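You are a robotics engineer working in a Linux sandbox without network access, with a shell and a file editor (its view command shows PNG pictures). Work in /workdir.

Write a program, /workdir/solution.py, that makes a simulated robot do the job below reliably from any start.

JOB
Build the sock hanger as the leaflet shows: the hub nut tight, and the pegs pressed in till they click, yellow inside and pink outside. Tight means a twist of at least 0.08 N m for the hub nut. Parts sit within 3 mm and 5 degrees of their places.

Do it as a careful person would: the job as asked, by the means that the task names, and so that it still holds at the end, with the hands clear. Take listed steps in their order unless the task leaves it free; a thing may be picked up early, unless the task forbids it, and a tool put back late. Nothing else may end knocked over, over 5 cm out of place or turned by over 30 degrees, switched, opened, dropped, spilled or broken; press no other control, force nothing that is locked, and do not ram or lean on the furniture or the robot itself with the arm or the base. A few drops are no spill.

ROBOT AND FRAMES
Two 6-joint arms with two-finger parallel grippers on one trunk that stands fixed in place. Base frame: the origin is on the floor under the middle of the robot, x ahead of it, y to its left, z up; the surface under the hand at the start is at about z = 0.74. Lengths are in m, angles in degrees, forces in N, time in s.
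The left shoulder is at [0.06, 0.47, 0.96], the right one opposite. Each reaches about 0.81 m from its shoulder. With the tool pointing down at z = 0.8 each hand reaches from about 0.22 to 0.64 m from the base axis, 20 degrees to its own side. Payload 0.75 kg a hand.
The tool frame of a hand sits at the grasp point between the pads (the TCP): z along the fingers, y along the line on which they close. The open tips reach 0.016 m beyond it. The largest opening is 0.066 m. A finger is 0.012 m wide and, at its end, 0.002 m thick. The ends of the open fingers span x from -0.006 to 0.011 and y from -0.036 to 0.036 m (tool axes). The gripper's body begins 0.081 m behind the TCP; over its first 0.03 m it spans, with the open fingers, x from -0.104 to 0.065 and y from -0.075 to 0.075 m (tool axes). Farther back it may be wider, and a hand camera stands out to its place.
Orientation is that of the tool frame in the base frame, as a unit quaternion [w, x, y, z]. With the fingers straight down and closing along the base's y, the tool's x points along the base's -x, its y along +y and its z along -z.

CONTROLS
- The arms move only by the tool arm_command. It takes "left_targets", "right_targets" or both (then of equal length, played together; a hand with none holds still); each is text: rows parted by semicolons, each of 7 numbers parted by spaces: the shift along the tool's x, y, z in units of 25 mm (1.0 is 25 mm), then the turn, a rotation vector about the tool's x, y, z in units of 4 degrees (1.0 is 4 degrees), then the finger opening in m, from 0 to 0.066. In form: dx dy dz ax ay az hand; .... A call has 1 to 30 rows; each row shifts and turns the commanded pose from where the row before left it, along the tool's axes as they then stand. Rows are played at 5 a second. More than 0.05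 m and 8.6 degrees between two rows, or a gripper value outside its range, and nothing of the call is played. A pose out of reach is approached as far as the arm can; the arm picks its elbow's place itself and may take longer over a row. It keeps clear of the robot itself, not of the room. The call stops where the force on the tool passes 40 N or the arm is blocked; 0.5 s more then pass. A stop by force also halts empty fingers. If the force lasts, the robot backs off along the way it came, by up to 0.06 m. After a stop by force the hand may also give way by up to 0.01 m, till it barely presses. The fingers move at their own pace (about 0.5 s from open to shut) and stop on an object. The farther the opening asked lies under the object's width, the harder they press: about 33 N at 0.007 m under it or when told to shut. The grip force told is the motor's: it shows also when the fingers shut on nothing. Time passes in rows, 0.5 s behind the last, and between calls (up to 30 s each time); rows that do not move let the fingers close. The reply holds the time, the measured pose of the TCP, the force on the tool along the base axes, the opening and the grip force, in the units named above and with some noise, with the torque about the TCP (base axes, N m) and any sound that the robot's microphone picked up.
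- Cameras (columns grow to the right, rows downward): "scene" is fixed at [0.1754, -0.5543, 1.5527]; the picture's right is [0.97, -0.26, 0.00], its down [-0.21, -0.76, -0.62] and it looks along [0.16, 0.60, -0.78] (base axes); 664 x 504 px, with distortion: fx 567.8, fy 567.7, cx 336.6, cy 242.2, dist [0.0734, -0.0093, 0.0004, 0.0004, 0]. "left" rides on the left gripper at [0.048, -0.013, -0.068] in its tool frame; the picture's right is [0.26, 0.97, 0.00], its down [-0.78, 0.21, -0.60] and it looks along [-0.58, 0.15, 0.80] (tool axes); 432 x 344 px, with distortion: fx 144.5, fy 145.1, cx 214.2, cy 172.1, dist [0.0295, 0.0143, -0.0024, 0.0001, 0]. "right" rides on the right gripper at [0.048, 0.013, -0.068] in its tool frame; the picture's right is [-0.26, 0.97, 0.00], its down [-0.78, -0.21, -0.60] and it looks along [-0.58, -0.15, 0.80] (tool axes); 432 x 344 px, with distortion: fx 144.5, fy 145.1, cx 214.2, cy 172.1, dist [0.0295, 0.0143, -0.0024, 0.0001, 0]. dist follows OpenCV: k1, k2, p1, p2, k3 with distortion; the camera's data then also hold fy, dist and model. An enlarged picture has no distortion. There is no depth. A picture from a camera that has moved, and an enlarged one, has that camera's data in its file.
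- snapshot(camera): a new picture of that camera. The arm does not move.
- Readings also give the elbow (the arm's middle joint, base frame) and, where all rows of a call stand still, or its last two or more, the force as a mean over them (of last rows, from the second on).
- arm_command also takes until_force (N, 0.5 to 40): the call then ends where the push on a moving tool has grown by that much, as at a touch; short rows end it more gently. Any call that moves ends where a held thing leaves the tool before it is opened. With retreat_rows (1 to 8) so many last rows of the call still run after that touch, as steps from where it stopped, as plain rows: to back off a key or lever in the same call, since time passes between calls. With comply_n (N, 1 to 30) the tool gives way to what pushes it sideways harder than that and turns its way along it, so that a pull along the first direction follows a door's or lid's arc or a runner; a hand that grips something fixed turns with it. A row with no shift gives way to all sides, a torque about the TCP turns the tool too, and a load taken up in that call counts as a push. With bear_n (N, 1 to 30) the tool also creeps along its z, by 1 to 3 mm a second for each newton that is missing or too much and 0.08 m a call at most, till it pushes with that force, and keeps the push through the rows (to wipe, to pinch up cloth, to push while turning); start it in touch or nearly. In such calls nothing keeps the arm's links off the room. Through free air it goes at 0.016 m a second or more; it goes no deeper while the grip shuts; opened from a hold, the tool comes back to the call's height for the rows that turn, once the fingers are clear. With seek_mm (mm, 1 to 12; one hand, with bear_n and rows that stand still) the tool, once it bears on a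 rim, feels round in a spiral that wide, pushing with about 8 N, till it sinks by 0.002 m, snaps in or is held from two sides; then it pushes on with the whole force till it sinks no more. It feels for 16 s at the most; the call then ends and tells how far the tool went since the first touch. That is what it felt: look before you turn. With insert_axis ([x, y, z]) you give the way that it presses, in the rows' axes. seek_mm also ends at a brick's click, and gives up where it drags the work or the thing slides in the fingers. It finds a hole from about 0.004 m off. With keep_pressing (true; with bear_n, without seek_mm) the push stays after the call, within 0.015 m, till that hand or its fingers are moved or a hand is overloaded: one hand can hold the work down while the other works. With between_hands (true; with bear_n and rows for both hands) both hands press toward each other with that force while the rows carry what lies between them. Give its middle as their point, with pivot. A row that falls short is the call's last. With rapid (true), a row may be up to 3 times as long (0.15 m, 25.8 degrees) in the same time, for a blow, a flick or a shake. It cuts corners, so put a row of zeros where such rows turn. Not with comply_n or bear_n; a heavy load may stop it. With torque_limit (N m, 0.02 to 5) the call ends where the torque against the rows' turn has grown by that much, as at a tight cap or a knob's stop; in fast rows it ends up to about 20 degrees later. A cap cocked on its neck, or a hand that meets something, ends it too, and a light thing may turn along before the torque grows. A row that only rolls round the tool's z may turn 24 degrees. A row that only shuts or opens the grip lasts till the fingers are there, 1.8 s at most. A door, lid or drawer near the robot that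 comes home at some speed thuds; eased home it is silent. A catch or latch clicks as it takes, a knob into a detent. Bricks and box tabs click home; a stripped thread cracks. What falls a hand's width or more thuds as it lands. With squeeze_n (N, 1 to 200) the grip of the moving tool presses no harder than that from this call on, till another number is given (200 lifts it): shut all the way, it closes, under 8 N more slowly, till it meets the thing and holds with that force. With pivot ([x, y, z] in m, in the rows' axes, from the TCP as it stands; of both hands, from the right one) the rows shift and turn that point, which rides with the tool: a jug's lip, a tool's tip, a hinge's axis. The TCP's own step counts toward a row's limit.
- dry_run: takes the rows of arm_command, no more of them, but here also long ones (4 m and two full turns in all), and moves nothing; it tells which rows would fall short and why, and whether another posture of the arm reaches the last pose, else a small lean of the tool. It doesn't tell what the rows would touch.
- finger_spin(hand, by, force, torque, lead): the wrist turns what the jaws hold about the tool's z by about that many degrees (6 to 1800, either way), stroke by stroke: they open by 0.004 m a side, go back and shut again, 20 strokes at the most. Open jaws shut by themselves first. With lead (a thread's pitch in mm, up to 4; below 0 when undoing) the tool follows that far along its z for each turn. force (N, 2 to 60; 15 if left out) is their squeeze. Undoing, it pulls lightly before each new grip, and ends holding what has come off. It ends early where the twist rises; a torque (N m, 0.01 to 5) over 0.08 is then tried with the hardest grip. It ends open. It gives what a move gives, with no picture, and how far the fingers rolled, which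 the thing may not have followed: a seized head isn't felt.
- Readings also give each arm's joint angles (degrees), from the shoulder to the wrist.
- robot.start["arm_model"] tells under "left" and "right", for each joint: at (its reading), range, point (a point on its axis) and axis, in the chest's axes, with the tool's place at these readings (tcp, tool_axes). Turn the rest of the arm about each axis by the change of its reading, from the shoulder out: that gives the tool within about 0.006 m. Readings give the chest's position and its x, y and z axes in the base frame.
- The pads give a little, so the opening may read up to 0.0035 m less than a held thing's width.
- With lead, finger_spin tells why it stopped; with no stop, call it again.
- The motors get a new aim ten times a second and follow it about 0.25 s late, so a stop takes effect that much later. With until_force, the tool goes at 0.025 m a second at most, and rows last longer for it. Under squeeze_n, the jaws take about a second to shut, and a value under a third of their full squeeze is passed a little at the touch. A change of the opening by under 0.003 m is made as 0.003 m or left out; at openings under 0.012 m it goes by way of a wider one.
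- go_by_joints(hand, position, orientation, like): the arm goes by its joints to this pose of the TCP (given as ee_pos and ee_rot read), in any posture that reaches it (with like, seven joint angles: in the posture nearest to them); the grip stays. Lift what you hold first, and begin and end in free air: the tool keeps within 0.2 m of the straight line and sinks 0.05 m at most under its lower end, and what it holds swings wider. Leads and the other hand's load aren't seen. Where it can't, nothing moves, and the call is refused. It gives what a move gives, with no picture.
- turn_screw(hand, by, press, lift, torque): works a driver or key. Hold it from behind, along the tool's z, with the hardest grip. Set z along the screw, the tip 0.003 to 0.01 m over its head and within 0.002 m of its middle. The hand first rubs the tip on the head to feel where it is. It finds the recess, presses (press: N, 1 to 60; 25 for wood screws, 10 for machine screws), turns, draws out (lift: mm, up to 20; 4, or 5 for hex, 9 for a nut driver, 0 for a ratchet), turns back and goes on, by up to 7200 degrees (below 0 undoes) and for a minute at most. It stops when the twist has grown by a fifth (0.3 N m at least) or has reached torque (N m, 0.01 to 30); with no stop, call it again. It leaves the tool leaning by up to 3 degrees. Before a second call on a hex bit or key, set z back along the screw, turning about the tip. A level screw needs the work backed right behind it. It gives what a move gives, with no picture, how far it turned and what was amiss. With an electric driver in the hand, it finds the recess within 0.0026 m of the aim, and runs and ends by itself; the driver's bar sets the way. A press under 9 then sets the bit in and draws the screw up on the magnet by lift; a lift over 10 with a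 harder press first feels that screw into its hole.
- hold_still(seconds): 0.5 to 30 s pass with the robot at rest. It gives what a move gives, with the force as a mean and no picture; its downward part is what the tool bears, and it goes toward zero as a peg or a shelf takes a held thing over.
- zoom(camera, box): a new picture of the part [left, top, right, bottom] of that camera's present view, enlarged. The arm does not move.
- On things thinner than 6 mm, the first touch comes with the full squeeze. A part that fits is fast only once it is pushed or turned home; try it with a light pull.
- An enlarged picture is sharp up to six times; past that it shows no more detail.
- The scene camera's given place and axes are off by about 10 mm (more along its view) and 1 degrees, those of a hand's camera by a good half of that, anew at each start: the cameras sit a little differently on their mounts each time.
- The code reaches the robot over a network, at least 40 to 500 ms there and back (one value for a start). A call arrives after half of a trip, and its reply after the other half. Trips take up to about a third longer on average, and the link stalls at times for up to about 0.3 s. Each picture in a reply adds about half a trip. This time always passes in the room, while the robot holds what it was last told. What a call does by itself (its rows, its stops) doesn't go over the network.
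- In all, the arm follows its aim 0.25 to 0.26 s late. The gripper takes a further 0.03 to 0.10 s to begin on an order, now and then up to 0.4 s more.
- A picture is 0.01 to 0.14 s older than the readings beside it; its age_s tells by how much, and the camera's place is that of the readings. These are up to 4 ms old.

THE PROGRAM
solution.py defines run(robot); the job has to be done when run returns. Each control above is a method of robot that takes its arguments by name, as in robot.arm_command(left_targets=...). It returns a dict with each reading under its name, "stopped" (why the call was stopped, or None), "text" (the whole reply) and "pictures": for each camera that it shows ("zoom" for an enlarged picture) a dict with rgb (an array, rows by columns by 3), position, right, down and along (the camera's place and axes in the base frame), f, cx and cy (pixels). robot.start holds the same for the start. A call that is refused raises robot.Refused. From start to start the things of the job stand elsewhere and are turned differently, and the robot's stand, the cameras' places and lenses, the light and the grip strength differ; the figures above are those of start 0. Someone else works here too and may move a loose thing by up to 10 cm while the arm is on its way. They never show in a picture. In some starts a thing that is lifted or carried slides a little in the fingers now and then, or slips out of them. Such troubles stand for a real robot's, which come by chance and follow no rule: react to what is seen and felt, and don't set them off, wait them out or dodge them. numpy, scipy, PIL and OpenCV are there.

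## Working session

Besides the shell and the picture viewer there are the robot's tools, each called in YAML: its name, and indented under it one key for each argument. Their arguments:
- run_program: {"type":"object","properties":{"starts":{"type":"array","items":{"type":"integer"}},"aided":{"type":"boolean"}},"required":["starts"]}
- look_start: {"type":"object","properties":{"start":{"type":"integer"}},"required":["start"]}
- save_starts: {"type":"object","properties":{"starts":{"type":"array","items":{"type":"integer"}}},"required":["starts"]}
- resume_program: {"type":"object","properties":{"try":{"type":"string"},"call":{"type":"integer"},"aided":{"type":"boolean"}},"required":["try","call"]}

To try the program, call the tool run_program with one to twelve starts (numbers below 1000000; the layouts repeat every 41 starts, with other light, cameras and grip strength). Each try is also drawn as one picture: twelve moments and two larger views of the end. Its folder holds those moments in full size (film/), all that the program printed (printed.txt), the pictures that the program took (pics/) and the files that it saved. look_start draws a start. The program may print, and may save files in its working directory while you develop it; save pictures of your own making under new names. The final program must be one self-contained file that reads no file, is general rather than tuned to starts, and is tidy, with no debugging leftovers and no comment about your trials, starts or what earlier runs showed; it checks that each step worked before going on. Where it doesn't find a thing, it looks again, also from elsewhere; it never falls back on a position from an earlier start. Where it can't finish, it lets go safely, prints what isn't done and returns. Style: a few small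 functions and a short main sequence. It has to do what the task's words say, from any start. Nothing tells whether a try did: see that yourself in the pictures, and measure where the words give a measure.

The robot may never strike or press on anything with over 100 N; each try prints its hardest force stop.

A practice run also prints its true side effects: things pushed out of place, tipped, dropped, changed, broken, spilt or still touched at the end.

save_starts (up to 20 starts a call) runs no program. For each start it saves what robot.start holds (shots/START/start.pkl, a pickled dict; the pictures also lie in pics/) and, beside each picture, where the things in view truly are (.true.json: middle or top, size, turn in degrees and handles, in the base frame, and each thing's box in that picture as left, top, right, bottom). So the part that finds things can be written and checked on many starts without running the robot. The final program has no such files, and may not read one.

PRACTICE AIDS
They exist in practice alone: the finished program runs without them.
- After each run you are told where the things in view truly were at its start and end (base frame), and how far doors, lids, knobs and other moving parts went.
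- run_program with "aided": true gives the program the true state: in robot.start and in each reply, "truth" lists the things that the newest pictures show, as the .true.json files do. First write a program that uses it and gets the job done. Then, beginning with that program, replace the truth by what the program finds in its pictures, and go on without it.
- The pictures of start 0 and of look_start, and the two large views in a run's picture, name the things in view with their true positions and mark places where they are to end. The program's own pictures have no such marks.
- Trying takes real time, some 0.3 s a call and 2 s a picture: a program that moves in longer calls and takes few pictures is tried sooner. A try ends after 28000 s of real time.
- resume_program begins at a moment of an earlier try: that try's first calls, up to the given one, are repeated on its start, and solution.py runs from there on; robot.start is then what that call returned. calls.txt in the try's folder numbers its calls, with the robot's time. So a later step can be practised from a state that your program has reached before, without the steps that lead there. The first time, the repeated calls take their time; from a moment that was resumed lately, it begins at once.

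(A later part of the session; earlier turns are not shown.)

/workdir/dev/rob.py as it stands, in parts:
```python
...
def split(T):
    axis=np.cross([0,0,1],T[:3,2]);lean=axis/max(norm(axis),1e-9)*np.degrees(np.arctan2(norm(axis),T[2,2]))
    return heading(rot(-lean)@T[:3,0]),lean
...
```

```bash
cd /workdir; echo 13; awk '/== align_arms/{f=1} f' runs/035_start13/log.txt | cut -c1-190 | head -64
```

```text
13
== align_arms call 1533 t2709
 inspect hub f433 t2728 [403.7  55.3] True q0.88 left [404.5  44.3 742.9] 109 [ 6.  10.8  0.8 -2.1  6.   7.9]
  hover f435 t2746 left hub q0.90 lean 24 stretch 548 off [-1.9 -0.6  0.5] [ 56.3 -11.4  69.6] [ 5.6 10.5  0.8 -2.1  6.   7.9]
 inspect hub f438 t2767 [416.   57.3] True q0.89 left [404.7  45.5 742.5] 109 [ 6.   5.1  0.8 -2.   6.   8. ]
  hover f440 t2786 left hub q0.80 lean 0 stretch 501 off [-1.4  0.3  1.8] [54.2 -9.6 68. ] [ 5.4  4.3  0.8 -2.1  4.9  7.5]
 inspect hub f443 t2809 [402.3  51.5] True q0.90 left [405.5  43.6 742.3] 108 [ 7.2  6.2  2.1 -0.9  7.   0.8]
  hover f445 t2829 left hub q0.90 lean 8 stretch 551 off [0.7 0.1 0.2] [54.6 -9.7 69.8] [ 6.5  5.7  1.5 -0.7  7.   0.5]
 inspect hub f448 t2852 [407.9  58.4] True q0.89 left [404.6  44.6 742.3] 108 [ 2.   6.6  2.8 -0.7  7.3  1.1]
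 inspect hub f451 t2872 [404.6  44.6] True q0.87 right [403.   55.7 747.3] 117 [ 1.5  6.2  2.  -0.7  7.2  0.9]
  hover f453 t2889 right hub q0.90 lean 0 stretch 515 off [ 1.4 -0.3 -0. ] [108.8 -16.   68. ] [ 1.5  6.   1.9 -1.   7.   1. ]
 inspect hub f456 t2916 [404.  58.] True q0.90 left [404.6  43.8 742.3] 108 [ 1.9  6.3  2.1 -0.8  0.4  1. ]
   tilt left f457 [ 1.8 -1.9] [ 0.  -0.2]
  hover f458 t2935 left hub q0.87 lean 24 stretch 550 off [0.8 1.4 0.9] [56.8 -8.6 69.3] [ 1.2  5.8  1.3 -0.8  0.4  1. ]
 inspect hub f461 t2957 [416.7  55.4] True q0.90 left [405.   45.  742.3] 108 [ 2.1  4.5  2.2 -0.6  0.7  1.3]
  hover f463 t2976 left hub q0.89 lean 24 stretch 551 off [0.  1.3 0.1] [57.1 -6.8 69.3] [ 1.9  4.5  2.4 -0.6  0.7  1.3]
 inspect hub f466 t2997 [415.7  55.3] True q0.88 left [404.7  44.9 742.4] 108 [ 2.1  3.   2.4 -0.6  0.7  1.3]
  hover f468 t3016 left hub q0.88 lean 24 stretch 551 off [0.1 1.3 0.1] [57.2 -5.3 69.3] [ 1.8  2.8  2.1 -0.6  0.7  1.3]
 inspect hub f471 t3037 [416.1  56. ] True q0.91 left [405.1  45.  742.4] 108 [ 2.1  3.   2.3 -0.6  0.7  1.3]
  hover f473 t3055 left hub q0.90 lean 24 stretch 549 off [0.3 1.6 0.7] [57.2 -5.4 69.3] [ 1.8  2.8  2.1 -0.6  0.7  1.3]
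 inspect hub f476 t3076 [415.7  55.7] True q0.89 left [404.3  44.8 742.1] 108 [ 2.2  3.   2.4 -0.6  0.7  1.3]
  hover f478 t3094 left hub q0.83 lean 24 stretch 550 off [ 1.5  0.  -1. ] [57.2 -5.3 69.3] [ 2.   2.9  2.2 -0.6  0.7  1.3]
 inspect hub f481 t3116 [416.2  55.4] True q0.90 left [404.9  44.8 742.3] 108 [ 2.1  3.   2.3 -0.6  0.7  1.2]
  hover f483 t3136 left hub q0.83 lean 24 stretch 549 off [-0.8  1.9  1.6] [57.2 -5.3 69.3] [ 2.   2.9  2.3 -0.6  0.7  1.2]
 inspect hub f486 t3157 [416.3  55.8] True q0.89 left [404.9  44.7 742.3] 108 [ 2.1  3.   2.3 -0.5  0.7  1.3]
  hover f488 t3175 left hub q0.84 lean 24 stretch 550 off [-0.1  0.3  0.8] [57.2 -5.3 69.3] [ 1.8  2.8  2.2 -0.5  0.7  1.3]
 inspect hub f491 t3197 [416.4  55.7] True q0.88 left [404.9  44.6 742.3] 108 [ 2.   2.9  2.2 -0.7  0.5  1.2]
  hover f493 t3215 left hub q0.86 lean 24 stretch 550 off [-0.9  1.2  1.1] [57.2 -5.2 69.3] [ 1.9  2.8  2.1 -0.7  0.5  1.2]
 inspect hub f496 t3236 [415.8  55.7] True q0.89 left [404.8  45.  742.4] 108 [ 2.   2.9  2.2 -0.6  0.6  1.2]
  hover f498 t3254 left hub q0.80 lean 24 stretch 551 off [ 0.4 -0.  -0.4] [57.2 -5.2 69.3] [ 1.9  2.8  2.3 -0.6  0.6  1.2]
 inspect hub f501 t3276 [416.6  55. ] True q0.89 left [404.7  44.3 742.2] 108 [ 2.   2.7  2.2 -0.7  0.5  1.2]
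  hover f503 t3295 left hub q0.81 lean 24 stretch 549 off [-1.   1.2  1.4] [57.2 -5.1 69.3] [ 1.8  2.6  2.  -0.7  0.5  1.2]
 inspect hub f506 t3316 [415.5  56.1] True q0.90 left [404.9  44.6 742.1] 108 [ 2.1  2.9  2.2 -0.6  0.7  1.2]
  hover f508 t3335 left hub q0.88 lean 24 stretch 549 off [-0.3 -0.5  1.1] [57.2 -5.2 69.3] [ 1.8  2.6  2.1 -0.6  0.7  1.2]
 inspect hub f511 t3357 [415.9  56.1] True q0.90 left [404.9  44.7 742.2] 108 [ 2.   2.8  2.3 -0.6  0.6  1.2]
  hover f513 t3376 left hub q0.91 lean 24 stretch 551 off [-1.   0.4 -1.3] [57.2 -5.2 69.3] [ 1.8  2.6  1.9 -0.6  0.6  1.2]
 inspect hub f516 t3399 [415.9  55.7] True q0.90 left [404.9  45.  742.3] 108 [ 2.   2.9  2.2 -0.5  0.7  1.3]
  hover f518 t3418 left hub q0.80 lean 24 stretch 552 off [-2.1  0.3  0.9] [57.2 -5.2 69.3] [ 2.   2.8  2.3 -0.5  0.7  1.3]
 inspect hub f521 t3439 [416.   55.1] True q0.89 left [404.7  44.6 742.1] 108 [ 2.1  2.8  2.2 -0.7  0.6  1.2]
  hover f523 t3458 left hub q0.92 lean 24 stretch 550 off [0.6 0.5 0.2] [57.2 -5.1 69.3] [ 2.   2.8  2.3 -0.7  0.6  1.2]
 inspect hub f526 t3480 [416.1  55.7] True q0.89 left [404.9  44.9 742.1] 108 [ 2.2  2.9  2.5 -0.5  0.8  1.4]
  hover f528 t3498 left hub q0.87 lean 24 stretch 549 off [ 0.1  1.  -0.3] [57.2 -5.2 69.3] [ 2.2  2.8  2.2 -0.5  0.8  1.4]
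 inspect hub f531 t3520 [416.2  55.7] True q0.90 left [404.7  45.  742.2] 108 [ 2.1  2.7  2.3 -0.6  0.7  1.3]
  hover f533 t3539 left hub q0.83 lean 24 stretch 551 off [-0.4  0.1  0.1] [57.2 -5.1 69.3] [ 1.9  2.6  2.1 -0.6  0.7  1.3]
 inspect hub f536 t3560 [416.   55.1] True q0.90 left [404.9  44.8 742.3] 108 [ 2.1  2.8  2.2 -0.6  0.6  1.3]
  hover f538 t3578 left hub q0.81 lean 24 stretch 549 off [-0.8  0.1  2.5] [57.2 -5.1 69.3] [ 2.2  2.7  2.2 -0.6  0.6  1.3]
 inspect hub f541 t3598 [416.1  55.3] True q0.89 left [404.9  44.5 742.3] 108 [ 2.1  2.7  2.3 -0.6  0.6  1.3]
  hover f543 t3617 left hub q0.79 lean 24 stretch 549 off [-0.2 -0.1  1. ] [57.2 -5.1 69.3] [ 1.9  2.6  2.1 -0.6  0.6  1.3]
 inspect hub f546 t3638 [415.3  56.1] True q0.89 left [404.7  45.  742.4] 108 [ 2.   2.7  2.3 -0.6  0.6  1.2]
  hover f548 t3657 left hub q0.83 lean 24 stretch 551 off [-1.2  0.5  0.2] [57.2 -5.  69.3] [ 1.7  2.4 -2.5 -0.6  0.6  1.2]
 inspect hub f551 t3679 [416.   55.4] True q0.89 left [405.1  45.1 742.2] 108 [ 2.   2.7  2.1 -0.6  0.6  1.3]
  hover f553 t3698 left hub q0.85 lean 24 stretch 551 off [-0.5  1.1  0.1] [57.2 -5.  69.3] [ 1.9  2.6  2.4 -0.6  0.6  1.3]
the arms do not stay in line; trying again
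== align_arms call 2034 t3707
 inspect hub f556 t3719 [415.7  55.5] True q0.90 left [404.7  45.1 742.2] 108 [ 2.   2.5  2.3 -0.6  0.6  1.2]
  hover f558 t3737 left hub q0.87 lean 24 stretch 551 off [ 1.7  0.7 -0.3] [57.3 -4.9 69.3] [ 1.9  2.4  1.9 -0.6  0.6  1.2]
 inspect hub f561 t3757 [416.7  55.5] True q0.88 left [404.7  45.2 742.1] 108 [ 2.   2.5  2.2 -0.6  0.6  1.2]
  hover f563 t3776 left hub q0.83 lean 24 stretch 550 off [-1.2  0.5  0.8] [57.3 -4.9 69.3] [ 1.9  2.4  2.1 -0.6  0.6  1.2]
 inspect hub f566 t3798 [415.8  55.9] True q0.89 left [404.7  44.6 742.2] 108 [ 2.1  2.6  2.4 -0.5  0.7  1.3]
  hover f568 t3817 left hub q0.88 lean 24 stretch 550 off [0.9 1.2 0. ] [57.3 -5.  69.3] [ 2.   2.4  1.9 -0.5  0.7  1.3]
 inspect hub f571 t3838 [416.   55.5] True q0.89 left [405.1  45.1 742.2] 108 [ 2.   2.5  2.4 -0.5  0.7  1.2]
  hover f573 t3856 left hub q0.79 lean 24 stretch 549 off [-0.6  0.5  0.3] [57.3 -4.9 69.3] [ 1.8  2.3  2.  -0.5  0.7  1.2]
 inspect hub f576 t3878 [415.4  55.8] True q0.89 left [404.8  44.9 742.4] 108 [ 2.   2.4  2.1 -0.6  0.6  1.2]
  hover f578 t3896 left hub q0.88 lean 24 stretch 549 off [-0.6  1.   0.2] [57.3 -4.8 69.3] [ 2.   2.4  2.  -0.6  0.6  1.2]
 inspect hub f581 t3916 [415.7  55.5] True q0.89 left [404.9  44.4 742.4] 108 [ 2.   2.5  2.2 -0.7  0.6  1.2]
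```

```bash
cd /workdir; grep -n -B3 -A1 "left the tool" runs/035_start*/log.txt | cut -c10-200
```

```text
start0/log.txt-5-tilts [array([-2. , -1.1,  0. ]), array([ 4.2,  2. , -0. ])]
start0/log.txt-6-== seat_arm call 75 t135
start0/log.txt-7-  hover f19 t168 left hub q0.83 lean 0 stretch 547 off [ 0.4 -1.  -0.7]
start0/log.txt:8:   >> 175.6 ['stopped in row 4 (left hand): the held thing left the tool; the commanded pose is now the measured one']
start0/log.txt-9-a part slipped out of the fingers; trying again

start24/log.txt-13- inspect arm f25 t182 [258.5  81.5] True q0.92 left [237.1 105.4 742.3] 137 
start24/log.txt-14-  hover f27 t197 left arm q0.83 lean 0 stretch 430 off [-0.  -0.  -0.7]
start24/log.txt-15-  take f27 t204 left arm [277.8  70.1 741.4] q0.83 gap 10.8 lean 0 [ 0.  -0.3  1. ]
start24/log.txt:16:   >> 205.3 ['heard: thud', 'stopped in row 4 (left hand): the held thing left the tool; the commanded pose is now the measured one']
start24/log.txt-17-a part slipped out of the fingers; trying again

start27/log.txt-218- inspect hub f310 t2059 [293. -69.] True q0.79 left [295.  -71.1 738.5] 98 [ -2.4  -7.9  12.9  -5.3  -9.9 -11. ]
start27/log.txt-219-  hover f312 t2079 left hub q0.78 lean 8 stretch 558 off [ 0.7 -0.8  0.5]
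start27/log.txt-220-  take f312 t2089 left hub [296.4 -71.4 755.6] q0.78 gap 29.4 lean 8 [ 0.5 -1.3  1.4]
start27/log.txt:221:   >> 2090.3 ['stopped in row 1 (left hand): the held thing left the tool; the commanded pose is now the measured one']
start27/log.txt-222-a part slipped out of the fingers; trying again

start27/log.txt-225- inspect hub f323 t2153 [292.4 -64.1] True q0.79 left [293.6 -66.6 738.2] 98 [ -5.1 -12.3  11.7  -1.3  -9.9  -9.9]
start27/log.txt-226-  hover f325 t2169 left hub q0.72 lean 8 stretch 554 off [-0.6 -0.4  2. ]
start27/log.txt-227-  take f325 t2179 left hub [295.7 -65.4 755.7] q0.72 gap 30.2 lean 8 [-0.3  0.4 -1.5]
start27/log.txt:228:   >> 2180.2 ['heard: thud', 'stopped in row 4 (left hand): the held thing left the tool; the commanded pose is now the measured one']
start27/log.txt-229-a part slipped out of the fingers; trying again

start27/log.txt-243-   tilt left f346 [-0.1  3.3] [-2.5  2.1]
start27/log.txt-244- inspect hub f347 t2393 [271.5 -63.8] True q0.80 left [273.8 -64.2 736.4] 94 [-8.1  0.3 11.9 12.7  0.6 11.7]
start27/log.txt-245-  hover f349 t2411 left hub q0.75 lean 24 stretch 494 off [-0.  -0.3  1.4]
start27/log.txt:246:   >> 2421.0 ['stopped in row 3 (left hand): the held thing left the tool; the commanded pose is now the measured one']
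start27/log.txt-247-a part slipped out of the fingers; trying again

start27/log.txt-426-  put f579 t4380 [345.  145.  753.8] 139
start27/log.txt-427- inspect hub f582 t4391 [345. 145.] True q0.87 left [347.9 140.9 738.5] 141 [-14.   10.9 -14.2  13.5 -13.4  13.5]
start27/log.txt-428-  hover f584 t4409 left hub q0.79 lean 0 stretch 440 off [-0.5  0.6  1.5]
start27/log.txt:429:   >> 4417.7 ['stopped in row 1 (left hand): the held thing left the tool; the commanded pose is now the measured one']
start27/log.txt-430-a part slipped out of the fingers; trying again

start27/log.txt-432- inspect hub f587 t4428 [347.7 142.3] True q0.87 left [349.5 137.2 738.7] 140 [-12.5  10.4 -13.   11.6 -13.3  12.2]
start27/log.txt-433- inspect peg board f589 t4440 [ 497.6 -102.4] True q0.82 right [ 497.9 -102.9  740.8] 169 
start27/log.txt-434-  hover f591 t4463 left hub q0.82 lean 0 stretch 445 off [0.3 0.4 0.8]
start27/log.txt:435:   >> 4472.3 ['stopped in row 3 (left hand): the held thing left the tool; the commanded pose is now the measured one']
start27/log.txt-436-a part slipped out of the fingers; trying again

start33/log.txt-119- inspect hub f201 t1235 [326.5 169.8] True q0.84 left [324.5 167.9 742.9] -162 [7.  9.2 5.9 9.8 6.9 8.8]
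start33/log.txt-120-  hover f203 t1249 left hub q0.80 lean 0 stretch 398 off [0.3 0.7 0.3]
start33/log.txt-121-  take f203 t1259 left hub [325.6 168.4 759.3] q0.80 gap 30.0 lean 0 [-0.5  0.7  0. ]
start33/log.txt:122:   >> 1263.1 ['heard: thud', 'stopped in row 18 (left hand): the held thing left the tool; the commanded pose is now the measured one']
start33/log.txt-123-a part slipped out of the fingers; trying again

start38/log.txt-5-== seat_arm call 70 t114
start38/log.txt-6-  hover f14 t149 right hub q0.81 lean 8 stretch 557 off [-1.2  0.6  0.8]
start38/log.txt-7-  take f14 t158 right hub [ 555.2 -164.5  741.5] q0.81 gap 10.2 lean 8 [ 0.8 -0.9  1. ]
start38/log.txt:8:   >> 160.9 ['heard: thud', 'stopped in row 11 (right hand): the held thing left the tool; the commanded pose is now the measured one']
start38/log.txt-9-a part slipped out of the fingers; trying again

start38/log.txt-11- inspect hub f18 t174 [310.  30.] False q0.18 
start38/log.txt-12- inspect hub f21 t216 [435. -70.] True q0.76 left [440.8 -78.4 742.4] 116 
start38/log.txt-13-  hover f23 t244 left hub q0.80 lean 32 stretch 562 off [-1.4  0.3  0.5]
start38/log.txt:14:   >> 251.8 ['stopped in row 4 (left hand): the held thing left the tool; the commanded pose is now the measured one']
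start38/log.txt-15-a part slipped out of the fingers; trying again
```

```bash
cd /workdir; sed -n '112,140p' runs/035_start33/log.txt | cut -c1-200; echo; grep -v compare runs/035_start27/log.txt | awk '/choose_site/{f=1} f' | cut -c1-170 | grep -v "inspect hub.*True\|hover" | head -120
```

```text
  hover f190 t1147 left hub q0.75 lean 0 stretch 404 off [0.1 1.1 0.1]
  take f190 t1157 left hub [357.3 189.4 759.4] q0.75 gap 29.4 lean 0 [-0.5  1.1  0.3]
  put f190 t1172 [325.  170.  758.1] -70
 inspect hub f193 t1180 [325. 170.] True q0.83 left [324.2 168.  743.4] -162 [7.1 9.3 6.  9.8 6.9 8.8]
  hover f195 t1201 right peg board q0.88 lean 20 stretch 445 off [-0.6 -0.9  1.4]
  take f195 t1210 right peg board [ 269.5 -105.   757.7] q0.88 gap 10.8 lean 20 [-0.9 -0.7 -0.8]
 inspect hub f198 t1220 [324.2 168. ] True q0.82 right [326.5 169.8 736.8] -162 [ 7.6  9.8  6.4 10.4  7.6  3.6]
 inspect hub f201 t1235 [326.5 169.8] True q0.84 left [324.5 167.9 742.9] -162 [7.  9.2 5.9 9.8 6.9 8.8]
  hover f203 t1249 left hub q0.80 lean 0 stretch 398 off [0.3 0.7 0.3]
  take f203 t1259 left hub [325.6 168.4 759.3] q0.80 gap 30.0 lean 0 [-0.5  0.7  0. ]
   >> 1263.1 ['heard: thud', 'stopped in row 18 (left hand): the held thing left the tool; the commanded pose is now the measured one']
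a part slipped out of the fingers; trying again
== set_peg call 778 t1271
   >> 1282.0 ['right hand out of reach, approached as far as the arm can: row 19 (row 19: the arm is stretched; short by 0.019 m and 0.0 degrees)']
 inspect hub f209 t1295 [255. 110.] True q0.85 right [352.5 121.5 737.4] 150 [ 10.8   0.6   5.9  -6.2 -16.    9.7]
 inspect hub f212 t1311 [352.5 121.5] True q0.85 left [349.1 119.2 743.2] 150 [10.5  0.3  5.5 -6.7  9.7  9.2]
  hover f214 t1326 left hub q0.80 lean 0 stretch 449 off [-0.3 -0.2  0.8]
  take f214 t1334 left hub [350.2 119.9 759.5] q0.80 gap 29.7 lean 0 [-0.1 -0.7 -0.4]
  put f214 t1350 [310. 155. 753.] -170
== set_peg call 820 t1350
 inspect hub f217 t1363 [310. 155.] True q0.81 right [315.  152.5 737.9] 97 [ 8.7  2.4  4.3 -7.1  9.6 13.4]
 inspect hub f220 t1378 [315.  152.5] True q0.84 left [311.3 151.7 743.5] 97 [ 8.2  2.1  6.1 -7.2 12.9 13.1]
  hover f222 t1393 left hub q0.80 lean 0 stretch 401 off [-0.2  0.4  0.6]
  take f222 t1403 left hub [311.5 151.5 759.3] q0.80 gap 30.3 lean 0 [-0.6 -0.1 -0.1]
   >> 1407.7 ['stopped in row 10 (left hand): the arm was blocked; the commanded pose is now the measured one']
  put f222 t1413 [255.  110.  753.5] -150
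== set_peg call 855 t1413
   >> 1421.6 ['right hand out of reach, approached as far as the arm can: row 19 (row 19: the arm is stretched; short by 0.019 m and 0.0 degrees)']
 inspect hub f228 t1436 [255. 110.] True q0.85 right [318.8 123.  737.8] 106 [  9.5 -12.7   7.3 -13.8  -4.    9.4]

  choose_site f180 t1102 right [315.  85. 748.]
== set_peg call 649 t1102
 inspect peg board f182 t1113 [ 487.9 -102.8] True q0.83 right [ 488.2 -103.2  741.8] 170 
  take f184 t1145 left hub [462.3 481.4 756.3] q0.81 gap 29.4 lean 0 [0.5 0.2 0.2]
  put f184 t1164 [315.   85.  755.1] 9
  take f189 t1206 right peg board [ 434.8 -117.2  759. ] q0.93 gap 10.9 lean 0 [-0.8 -0.7 -1. ]
   >> 1237.0 ['heard: snap']
  peg yellow True 19.6
  leave f201 t1260 q0.84 part 0.43 [ 0.   0.  -0.  -0.   0.1  0.5]
== set_peg call 742 t1260
  take f203 t1289 right peg board [ 486.1 -125.5  758.5] q0.86 gap 10.9 lean 0 [1.3 1.8 2.9]
   >> 1319.3 ['heard: snap']
  peg yellow True 13.3
  leave f214 t1343 q0.86 part 0.93 [ 0.  -0.  -0.   0.   0.2 -0.1]
== set_peg call 791 t1343
  take f219 t1383 left hub [315.   79.5 754.9] q0.85 gap 30.0 lean 0 [ 0.  -0.8  1.2]
  put f219 t1399 [315.   85.  757.6] -101
  take f224 t1442 right peg board [444.  -72.8 759.1] q0.90 gap 10.9 lean 0 [0.4 0.4 0.5]
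   >> 1470.2 ['heard: snap']
  peg yellow True 13.0
  leave f237 t1491 q0.86 part 0.86 [ 0.   0.   0.  -0.  -0.   0.2]
== set_peg call 876 t1491
  take f242 t1535 left hub [317.8  77.7 754.4] q0.76 gap 29.5 lean 0 [-0.1 -0.1 -0.4]
  put f242 t1553 [315.   85.  758.2] 139
  take f247 t1601 right peg board [492.9 -81.  757.7] q0.87 gap 10.9 lean 7 [ 2.6  1.5 -1.9]
   >> 1636.3 ['heard: snap']
  peg yellow True 16.3
  leave f259 t1659 q0.87 part 0.84 [ 0.  -0.   0.  -0.   0.  -0.1]
== set_peg call 971 t1659
  take f264 t1705 left hub [316.5  80.1 754.5] q0.79 gap 30.0 lean 0 [-0.3  0.4  1.5]
  put f264 t1717 [315.   85.  758.3] -171
  take f269 t1762 right peg board [451.8 -27.6 759.4] q0.74 gap 10.9 lean 14 [0.9 0.5 0.5]
   >> 1797.2 ['heard: snap']
  peg yellow True 16.3
  leave f281 t1822 q0.84 part 0.91 [ 0.  -0.  -0.   0.   0.   0.1]
== set_peg call 1062 t1822
  take f286 t1867 left hub [316.5  84.3 754.3] q0.82 gap 30.0 lean 0 [-1.  -0.4 -0. ]
  put f286 t1880 [315.  85. 758.] -111
  take f291 t1924 right peg board [544.2 -88.9 757. ] q0.88 gap 10.9 lean 20 [ 0.1 -0.7 -0.8]
   >> 1953.3 ["right hand out of reach, approached as far as the arm can: row 1 (row 1: the arm would meet the robot's body; short by 0.003 m and 0.0 degrees)"]
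   >> 1954.6 ["right hand out of reach, approached as far as the arm can: row 2 (row 2: the arm would meet the robot's body; short by 0.003 m and 0.0 degrees)"]
   >> 1955.8 ["right hand out of reach, approached as far as the arm can: row 2 (row 2: the arm would meet the robot's body; short by 0.003 m and 0.0 degrees)"]
   >> 1956.9 ["right hand out of reach, approached as far as the arm can: row 1 (row 1: the arm would meet the robot's body; short by 0.003 m and 0.0 degrees)"]
   >> 1957.9 ["right hand out of reach, approached as far as the arm can: row 1 (row 1: the arm would meet the robot's body; short by 0.003 m and 0.0 degrees)"]
   >> 1959.0 ["right hand out of reach, approached as far as the arm can: row 1 (row 1: the arm would meet the robot's body; short by 0.003 m and 0.0 degrees)"]
   >> 1960.3 ["right hand out of reach, approached as far as the arm can: row 2 (row 2: the arm would meet the robot's body; short by 0.003 m and 0.0 degrees)"]
   >> 1961.3 ["right hand out of reach, approached as far as the arm can: row 1 (row 1: the arm would meet the robot's body; short by 0.003 m and 0.0 degrees)"]
   >> 1962.3 ["right hand out of reach, approached as far as the arm can: row 1 (row 1: the arm would meet the robot's body; short by 0.003 m and 0.0 degrees)"]
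   >> 1963.4 ["right hand out of reach, approached as far as the arm can: row 1 (row 1: the arm would meet the robot's body; short by 0.003 m and 0.0 degrees)"]
   >> 1964.4 ["right hand out of reach, approached as far as the arm can: row 1 (row 1: the arm would meet the robot's body; short by 0.003 m and 0.0 degrees)"]
   >> 1965.5 ["right hand out of reach, approached as far as the arm can: row 1 (row 1: the arm would meet the robot's body; short by 0.003 m and 0.0 degrees)"]
   >> 1966.5 ["right hand out of reach, approached as far as the arm can: row 1 (row 1: the arm would meet the robot's body; short by 0.003 m and 0.0 degrees)"]
   >> 1967.6 ["right hand out of reach, approached as far as the arm can: row 1 (row 1: the arm would meet the robot's body; short by 0.003 m and 0.0 degrees)"]
   >> 1968.6 ["right hand out of reach, approached as far as the arm can: row 1 (row 1: the arm would meet the robot's body; short by 0.003 m and 0.0 degrees)"]
   >> 1969.8 ["right hand out of reach, approached as far as the arm can: row 2 (row 2: the arm would meet the robot's body; short by 0.003 m and 0.0 degrees)"]
   >> 1970.9 ["right hand out of reach, approached as far as the arm can: row 1 (row 1: the arm would meet the robot's body; short by 0.003 m and 0.0 degrees)"]
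   >> 1971.9 ["right hand out of reach, approached as far as the arm can: row 1 (row 1: the arm would meet the robot's body; short by 0.003 m and 0.0 degrees)"]
   >> 1973.0 ["right hand out of reach, approached as far as the arm can: row 1 (row 1: the arm would meet the robot's body; short by 0.003 m and 0.0 degrees)"]
   >> 1974.0 ["right hand out of reach, approached as far as the arm can: row 1 (row 1: the arm would meet the robot's body; short by 0.004 m and 0.0 degrees)"]
  peg yellow False 10.4
a peg did not click; trying again
== set_peg call 1161 t1984
 inspect hub f304 t1991 [318.9  79.2] False q0.26 [-9.7 10.6 10.4 11.8  9.  10.6]
   >> 2003.3 ['heard: thud']
  take f312 t2089 left hub [296.4 -71.4 755.6] q0.78 gap 29.4 lean 8 [ 0.5 -1.3  1.4]
   >> 2090.3 ['stopped in row 1 (left hand): the held thing left the tool; the commanded pose is now the measured one']
a part slipped out of the fingers; trying again
== set_peg call 1219 t2105
  take f325 t2179 left hub [295.7 -65.4 755.7] q0.72 gap 30.2 lean 8 [-0.3  0.4 -1.5]
   >> 2180.2 ['heard: thud', 'stopped in row 4 (left hand): the held thing left the tool; the commanded pose is now the measured one']
a part slipped out of the fingers; trying again
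== set_peg call 1259 t2192
 inspect hub f329 t2203 [315.  85.] False q0.30 [ -6.4 -11.8  13.1  -1.8  -9.8  -8.7]
   tilt left f334 [-0.4  3.3] [-3.2  2. ]
   tilt left f336 [-0.2 -2.6] [-0.1  0.9]
  take f337 t2299 left hub [277.8 -75.8 755.2] q0.70 gap 30.2 lean 8 [-0.2 -0.2  1.6]
   >> 2301.0 ['heard: thud', 'stopped in row 6 (left hand): the force on the tool passed its limit at 40 N (the readings are from after the stop); the commanded pose is n
a part slipped out of the fingers; trying again
== set_peg call 1317 t2313
 inspect hub f341 t2324 [315.  85.] False q0.33 [-11.8 -11.5  13.3   8.8  -6.5  -2.9]
   tilt left f346 [-0.1  3.3] [-2.5  2.1]
   >> 2421.0 ['stopped in row 3 (left hand): the held thing left the tool; the commanded pose is now the measured one']
a part slipped out of the fingers; trying again
== set_peg call 1375 t2428
  take f357 t2490 left hub [268.7 -82.  753.3] q0.80 gap 29.7 lean 8 [-0.9  0.7  2. ]
   >> 2492.0 ['stopped in row 6 (left hand): the arm was blocked; the commanded pose is now the measured one']
  put f357 t2511 [315.   85.  757.5] -101
== set_peg call 1412 t2511
   >> 2560.0 ['heard: snap']
  peg yellow True 15.6
  leave f372 t2586 q0.86 part 0.69 [ 0.   0.  -0.  -0.1  0.   0. ]
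== set_peg call 1451 t2586
 inspect peg board f374 t2593 [ 490.9 -102.3] True q0.87 right [ 495.  -102.   741.5] 169 
  take f376 t2622 right peg board [ 432.9 -160.2  758.6] q0.88 gap 10.9 lean 0 [-1.5 -1.6 -0.4]
   >> 2652.6 ['heard: snap']
  peg pink True 16.1
  leave f388 t2678 q0.86 part 0.91 [ 0.  -0.   0.  -0.   0.  -0.1]
== set_peg call 1508 t2678
  take f393 t2723 left hub [318.8  78.1 754.4] q0.84 gap 30.1 lean 0 [ 0.7  0.1 -0.1]
  put f393 t2739 [335.  135.  758.3] -41
  take f398 t2781 right peg board [ 482.4 -168.1  759.1] q0.84 gap 10.9 lean 0 [-0.9  0.9 -0.3]
   >> 2829.3 ['heard: snap']
  peg pink True 15.7
  leave f413 t2853 q0.88 part 0.88 [ 0.  -0.  -0.  -0.1 -0.1 -0.5]
== set_peg call 1602 t2853
  take f415 t2882 right peg board [ 529.5 -179.1  756.9] q0.85 gap 10.9 lean 14 [ 1.3 -0.3  0.3]
   >> 2915.5 ['heard: snap']
  peg pink True 20.7
  leave f425 t2940 q0.86 part 0.58 [ 0.  -0.  -0.   0.   0.1 -0.1]
== set_peg call 1650 t2940
  take f430 t2987 left hub [335.8 129.7 755.1] q0.77 gap 30.0 lean 0 [1.2 0.1 0.2]
  put f430 t3004 [350. 140. 759.] 69
  take f435 t3048 right peg board [ 539.9 -133.2  757. ] q0.91 gap 10.9 lean 7 [ 0.8 -1.  -0.4]
   >> 3093.2 ['heard: snap']
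  peg pink True 15.3
  leave f450 t3119 q0.89 part 0.94 [ 0.   0.   0.  -0.  -0.2  0.1]
== set_peg call 1741 t3119
  take f455 t3168 left hub [350.8 133.8 754.7] q0.82 gap 30.0 lean 0 [ 0.1 -0.2  0.8]
  put f455 t3183 [355. 145. 759.] 129
  take f460 t3226 right peg board [506.7 -36.2 758.2] q0.66 gap 11.1 lean 20 [  3.4   3.5 -11.9]
```

View /workdir/runs/035_start33/film.png

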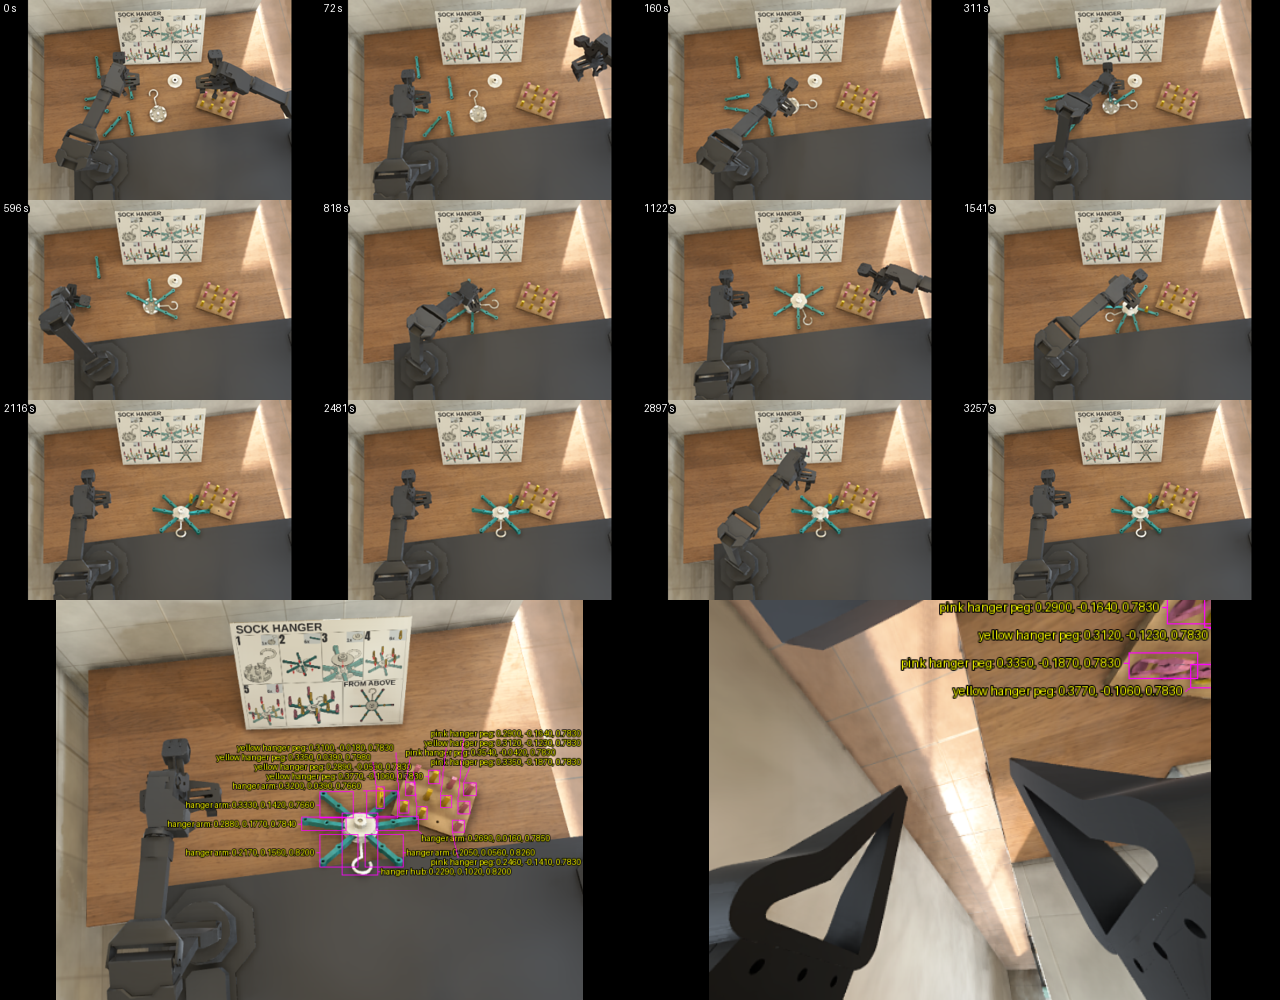

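```bash
cd /workdir; for s in 34 6; do echo "=== $s"; awk '/choose_site/{f=1} f' runs/035_start$s/log.txt | cut -c1-170 | head -62; done
```

```text
=== 34
  choose_site f190 t1188 right [ 545. -225.  748.]
== set_peg call 736 t1188
 inspect peg board f192 t1199 [ 295.9 -223.5] True q0.89 right [ 295.6 -223.8  737.1] 161 
 inspect hub f195 t1212 [376.5 174. ] True q0.79 right [391.  172.3 737.6] -20 [8.1 7.9 7.7 8.2 7.8 8.1]
  hover f197 t1227 right hub q0.66 lean 46 stretch 587 off [-2.3  0.4  0.6]
  take f197 t1233 right hub [387.9 172.6 754.8] q0.66 gap 29.9 lean 46 [-2.1 -0.9 -2.4]
  put f197 t1248 [ 545.  -225.   755.7] -6
 inspect hub f200 t1256 [ 545. -225.] True q0.83 right [ 539.2 -211.   739. ] -27 [5.1 6.7 6.7 5.4 7.1 6.7]
  hover f202 t1274 right peg board q0.89 lean 20 stretch 343 off [-0.4 -0.7  0. ]
  take f202 t1285 right peg board [ 230.  -277.7  756.7] q0.89 gap 10.9 lean 20 [-0.2 -0.4  0.3]
  compare f205 t1296 [ -6.2 -12.2  66.4] q0.82 0.87 F1 [ 1.5 -1.  -0.1]
  compare f207 t1302 [ 5.  -0.3 20.3] q0.85 0.79 F0 [ 1.5 -1.1  0. ]
  compare f209 t1306 [-0.3 -0.3  8.7] q0.91 0.78 F2 [ 1.5 -1.  -0. ]
  compare f211 t1312 [-0.4  1.1 -0.9] q0.91 0.78 F8 [ 1.4 -1.   0.1]
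  peg yellow False 36.5
a peg did not click; trying again
== set_peg call 828 t1333
 inspect hub f214 t1342 [ 531.7 -215.3] True q0.81 right [ 538.4 -210.9  738.7] -27 [  5.4   7.1 -16.    5.5   7.5  11.6]
  compare f217 t1352 [-6.5 -9.3 71. ] q0.88 0.88 F2 [ 1.7 -0.1 -0.3]
  compare f219 t1358 [ 5.3 -3.9 22.2] q0.95 0.82 F2 [ 1.6 -0.1 -0.2]
  compare f221 t1363 [-0.2  0.8  4.5] q0.90 0.80 F2 [ 1.5 -0.2 -0.1]
  peg yellow False 36.8
a peg did not click; trying again
== set_peg call 863 t1387
 inspect hub f224 t1397 [ 531.1 -215.4] True q0.82 right [ 537.6 -211.   738.3] -27 [  4.9   6.6 -17.4   4.9   7.1  11.6]
  compare f227 t1407 [-7.4 -7.5 71.1] q0.94 0.88 F1 [ 1.8  0.  -0.8]
  compare f229 t1413 [ 3.7 -3.4 21.4] q0.97 0.81 F2 [ 1.7  0.1 -0.7]
  compare f231 t1418 [-0.7 -1.3  8.6] q0.93 0.78 F5 [ 1.7 -0.  -0.7]
  compare f233 t1424 [-0.1  0.5 -0.4] q0.95 0.80 F9 [ 1.7  0.1 -0.7]
  peg yellow False 37.3
a peg did not click; trying again
== set_peg call 900 t1444
 inspect hub f236 t1454 [ 531.3 -216.2] True q0.82 right [ 537.5 -212.1  737.8] -27 [  4.4   6.4 -12.4   4.3   7.3  11.1]
  compare f239 t1464 [ -7.  -11.9  74. ] q0.94 0.87 F2 [ 1.9  0.5 -1.5]
  compare f241 t1470 [ 2.4 -3.5 22.7] q0.97 0.82 F2 [ 1.8  0.5 -1.4]
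  compare f243 t1475 [ 1.9 -0.5  9.7] q0.93 0.81 F9 [ 1.8  0.5 -1.4]
  compare f245 t1480 [ 1.9 -0.5  9.7] q0.95 0.81 F15 [ 1.9  0.5 -1.4]
  compare f248 t1492 [-0.5  1.  57.5] q0.92 0.82 F-3 [ 2.   0.6 -1.6]
  compare f250 t1497 [ 1.5 -7.5 37. ] q0.96 0.81 F2 [ 1.9  0.5 -1.5]
  compare f252 t1502 [-1.3 -1.9  8.8] q0.95 0.76 F4 [ 1.9  0.6 -1.5]
  compare f255 t1512 [-2.6  5.5 54.6] q0.91 0.84 F-3 [ 1.9  0.6 -1.5]
  compare f257 t1517 [ 4.3 -9.  39.1] q0.97 0.82 F3 [ 1.8  0.5 -1.5]
  compare f259 t1522 [-1.1 -2.3  9.2] q0.96 0.77 F6 [ 1.8  0.6 -1.5]
  compare f262 t1533 [-2.1  6.3 53.6] q0.92 0.84 F-3 [ 1.9  0.5 -1.5]
  compare f264 t1538 [ 3.6 -7.4 38. ] q0.96 0.81 F2 [ 1.9  0.5 -1.5]
  compare f266 t1543 [-0.6 -1.8  8.8] q0.96 0.78 F5 [ 1.9  0.6 -1.5]
  compare f268 t1549 [-0.4  1.2 -0.7] q0.94 0.77 F10 [ 1.8  0.5 -1.4]
  peg yellow False 37.3
a peg did not click; trying again
== set_peg call 983 t1569
 inspect hub f271 t1579 [ 532.4 -216.5] True q0.82 right [ 538.9 -212.   738.1] -28 [  5.    7.5 -40.2   5.3   9.5   6.6]
  compare f274 t1590 [-6.2 -9.5 70.8] q0.90 0.86 F1 [ 2.   0.7 -2. ]
  compare f276 t1596 [ 5.9 -1.9 21.6] q0.96 0.79 F2 [ 1.9  0.8 -2. ]
  compare f278 t1601 [-0.7 -1.2  8.4] q0.92 0.79 F4 [ 2.   0.7 -2. ]
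  compare f280 t1607 [-0.7  1.1 -0.5] q0.90 0.78 F9 [ 2.   0.7 -2. ]
  peg yellow False 37.5
a peg did not click; trying again
== set_peg call 1020 t1627
 inspect hub f283 t1638 [ 532.5 -217. ] True q0.83 right [ 539.  -212.5  738.3] -28 [  5.    7.5 -45.7   5.3   9.7   7.3]
  compare f286 t1648 [ -5.6 -10.8  72.1] q0.95 0.86 F2 [ 2.2  1.2 -2.7]
  compare f288 t1654 [ 4.4 -2.  22.6] q0.98 0.80 F1 [ 2.1  1.3 -2.7]
  compare f290 t1659 [-0.7  0.7  5.4] q0.99 0.77 F2 [ 2.1  1.3 -2.6]
=== 6
  choose_site f177 t1343 right [ 370. -120.  748.]
== set_peg call 714 t1343
  hover f179 t1369 left hub q0.67 lean 40 stretch 424 off [0.2 2.2 1.9]
  take f179 t1379 left hub [456.9 119.  753.3] q0.67 gap 30.0 lean 40 [ 1.9  1.3 -1.4]
  put f179 t1394 [ 370.  -120.   756.8] -36
 inspect hub f182 t1409 [ 370. -120.] True q0.81 right [ 364.9 -126.8  738.1] 178 [2.5 3.8 7.3 6.4 5.8 3.7]
  hover f184 t1429 right peg board q0.93 lean 0 stretch 440 off [-0.8 -0.3  1.1]
  take f184 t1439 right peg board [ 477.7 -372.9  756.7] q0.93 gap 10.9 lean 0 [-0.6  0.4  0. ]
  compare f188 t1450 [ 2.2  4.4 63.4] q0.69 0.84 F1 [-1.3 -0.4 -0.7]
  compare f190 t1456 [ 1.7  2.2 23.3] q0.83 0.83 F2 [-1.3 -1.  -0.5]
  compare f192 t1462 [-0.4 -0.   8.8] q0.82 0.83 F4 [-2.   0.7  0.3]
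  compare f194 t1467 [-0.9 -0.2  5.7] q0.84 0.82 F9 [-2.   0.6  0.4]
   >> 1472.1 ['heard: snap']
  peg yellow True 17.1
 inspect hub f197 t1491 [ 372.7 -135.2] True q0.78 right [ 361.4 -129.2  737.9] 176 [ 5.1  4.7  9.7  7.5 10.5  8.1]
  leave f197 t1491 q0.78 part 0.87 [-0.   0.  -0.   0.   0.   0.5]
== set_peg call 797 t1491
  hover f199 t1512 right peg board q0.87 lean 0 stretch 461 off [-1.2 -0.4  0.8]
  take f199 t1522 right peg board [ 486.1 -328.2  755.6] q0.87 gap 10.9 lean 0 [-1.4 -0.3 -0.5]
  compare f203 t1532 [-0.1  4.8 63.7] q0.69 0.83 F2 [-1.7 -0.5 -0.6]
  compare f205 t1538 [ 2.7  1.6 23. ] q0.82 0.84 F2 [-1.6 -1.  -0.6]
  compare f208 t1544 [ 0.6 -0.2  8.5] q0.80 0.82 F3 [-2.1  0.9  0.2]
  compare f210 t1549 [ 0.4 -0.3  5.4] q0.83 0.83 F10 [-2.   0.9  0.2]
   >> 1552.9 ['heard: snap']
  peg yellow True 13.4
 inspect hub f213 t1574 [ 374.6 -129.7] True q0.79 right [ 361.8 -130.6  738.1] 176 [ 3.6  3.1  9.3  7.3 10.6  7.7]
  leave f213 t1574 q0.79 part 0.68 [-0.  -0.  -0.   0.   0.  -0.2]
== set_peg call 845 t1574
  hover f215 t1594 right peg board q0.85 lean 0 stretch 488 off [-0.7  0.7  0.8]
  take f215 t1604 right peg board [ 529.4 -381.4  756.6] q0.85 gap 10.9 lean 0 [-0.3  1.1 -0.1]
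  compare f219 t1613 [ 3.8  7.4 66.1] q0.73 0.76 F1 [-0.5 -1.7 -1.8]
  compare f222 t1619 [ 0.5  1.4 20.6] q0.75 0.75 F2 [-0.6 -2.  -2.4]
  compare f225 t1625 [ 0.6 -0.3  6. ] q0.76 0.75 F3 [-0.5 -2.4 -2.4]
   >> 1632.6 ['heard: snap']
  peg yellow True 12.4
 inspect hub f228 t1655 [ 361.  -137.7] True q0.79 right [ 357.  -132.2  737.2] 174 [ 7.9  5.8 13.1 10.  11.8 13.4]
  leave f228 t1655 q0.79 part 0.73 [ 0.  -0.   0.   0.1  0.1  0.3]
== set_peg call 893 t1655
  hover f230 t1675 right peg board q0.83 lean 0 stretch 505 off [-0.4 -0.3  0.6]
  take f230 t1686 right peg board [ 537.4 -337.2  756. ] q0.83 gap 10.9 lean 0 [-0.3 -0.1 -0.3]
  compare f234 t1697 [-4.3  7.6 64.1] q0.79 0.75 F2 [-1.1 -0.3  0. ]
  compare f236 t1704 [ 2.8 -0.  22.4] q0.84 0.77 F2 [-1.4  0.6  0.7]
  compare f239 t1710 [-0.  -0.1  5.3] q0.80 0.72 F4 [-1.1 -2.1  0. ]
   >> 1719.6 ['heard: snap']
  peg yellow True 18.7
 inspect hub f242 t1743 [ 368.2 -124.8] True q0.79 right [ 359.2 -131.1  737.9] 175 [ 5.2  4.5 11.4  7.5 10.2 11.1]
  leave f242 t1743 q0.79 part 0.84 [-0.  -0.   0.   0.   0.   0.2]
== set_peg call 942 t1743
  hover f244 t1764 right peg board q0.92 lean 0 stretch 554 off [-0.6 -0.1  0.5]
  take f244 t1774 right peg board [ 588.6 -345.5  756. ] q0.92 gap 10.9 lean 0 [-0.5  0.1 -0. ]
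  compare f248 t1784 [-2.6 12.7 65.8] q0.74 0.71 F2 [-1.2 -0.2 -0.4]
  compare f250 t1790 [ 0.2  0.  23.1] q0.82 0.67 F3 [-1.2 -0.1 -0.3]
  compare f252 t1796 [-0.5 -0.1  6.9] q0.85 0.71 F6 [-1.5  0.8  0.3]
   >> 1804.9 ['heard: snap']
  peg yellow True 13.7
 inspect hub f255 t1833 [ 353.9 -133.1] True q0.77 right [ 357.1 -131.9  738.5] 173 [ 6.8  5.3 14.5  9.2 14.6 12.6]
  leave f255 t1833 q0.77 part 0.89 [-0.   0.   0.  -0.1 -0.1 -0.3]
== set_peg call 993 t1833
no yellow peg is left in the board; trying again
== set_peg call 993 t1833
 inspect hub f258 t1845 [ 357.1 -131.9] True q0.80 right [ 357.4 -132.2  738.7] 173 [ 6.8  5.3 14.2  9.1 14.5 12.6]
 inspect peg board f260 t1854 [ 536.6 -363.8] True q0.85 right [ 533.5 -353.6  739.1] 175 
```

View /workdir/runs/035_start34/film.png

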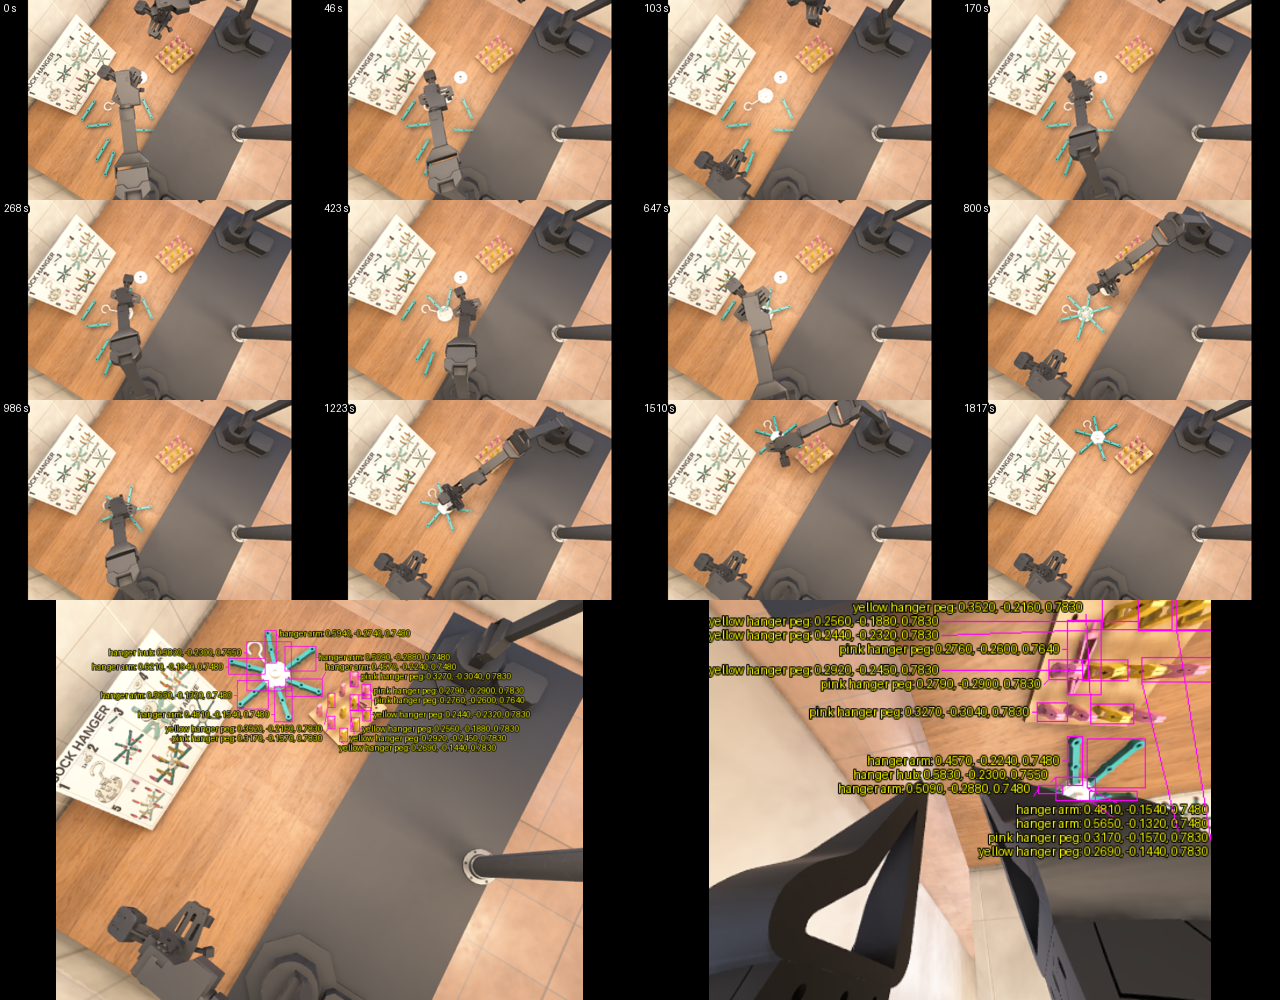

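```bash
cd /workdir; grep -h "peg board f" runs/035_start34/log.txt | cut -c1-120; grep -h "inspect peg board f" runs/035_start6/log.txt | cut -c1-120| head -4;  grep -h "inspect peg board f" runs/035_start24/log.txt | cut -c1-120| head; grep -h "inspect peg board f\|no pink" runs/035_start19/log.txt | cut -c1-120| head; cat > dev/w.py <<'EOF'
import cv2,numpy as np,sys
o=[]
for a in sys.argv[1:]:
    if ':' in a: run,a=a.split(':')
    for k in range(int(a.split('-')[0]),int(a.split('-')[-1])+1):
        im=cv2.imread(f'runs/{run}/f{k//20:02d}.jpg');k%=20;o.append(im[344*(k//4):344*(k//4+1),432*(k%4):432*(k%4+1)])
n=min(4,len(o));o+=[o[0]*0]*(-len(o)%n)
cv2.imwrite('dev/a.png',np.vstack([np.hstack(o[i:i+n]) for i in range(0,len(o),n)]))
EOF
python dev/w.py 035_start34:190-191 200-201 035_start6:258-259 182-183
```

```text
 inspect peg board f10 t98 [ 295.  -162.5] True q0.89 right [ 295.9 -223.5  737.2] 161 
 inspect peg board f192 t1199 [ 295.9 -223.5] True q0.89 right [ 295.6 -223.8  737.1] 161 
 inspect peg board f12 t93 [ 545. -350.] True q0.87 right [ 530.7 -352.6  739.2] 175 
 inspect peg board f260 t1854 [ 536.6 -363.8] True q0.85 right [ 533.5 -353.6  739.1] 175 
 inspect peg board f265 t1876 [ 533.5 -353.6] True q0.88 right [ 534.3 -353.6  738.8] 175 
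 inspect peg board f270 t1898 [ 534.3 -353.6] True q0.87 right [ 534.3 -353.7  738.9] 175 
 inspect peg board f10 t61 [ 315. -420.] True q0.88 right [ 333.9 -364.6  741.6] 150 
 inspect peg board f193 t1062 [ 333.9 -364.6] True q0.90 right [ 333.6 -364.5  741.5] 150 
 inspect peg board f10 t94 [ 360. -355.] True q0.86 right [ 356.8 -299.6  740.4] -25 
no pink peg is left in the board; trying again
 inspect peg board f360 t2114 [ 367.  -288.3] True q0.88 right [ 373.  -294.6  739.4] -26 
```

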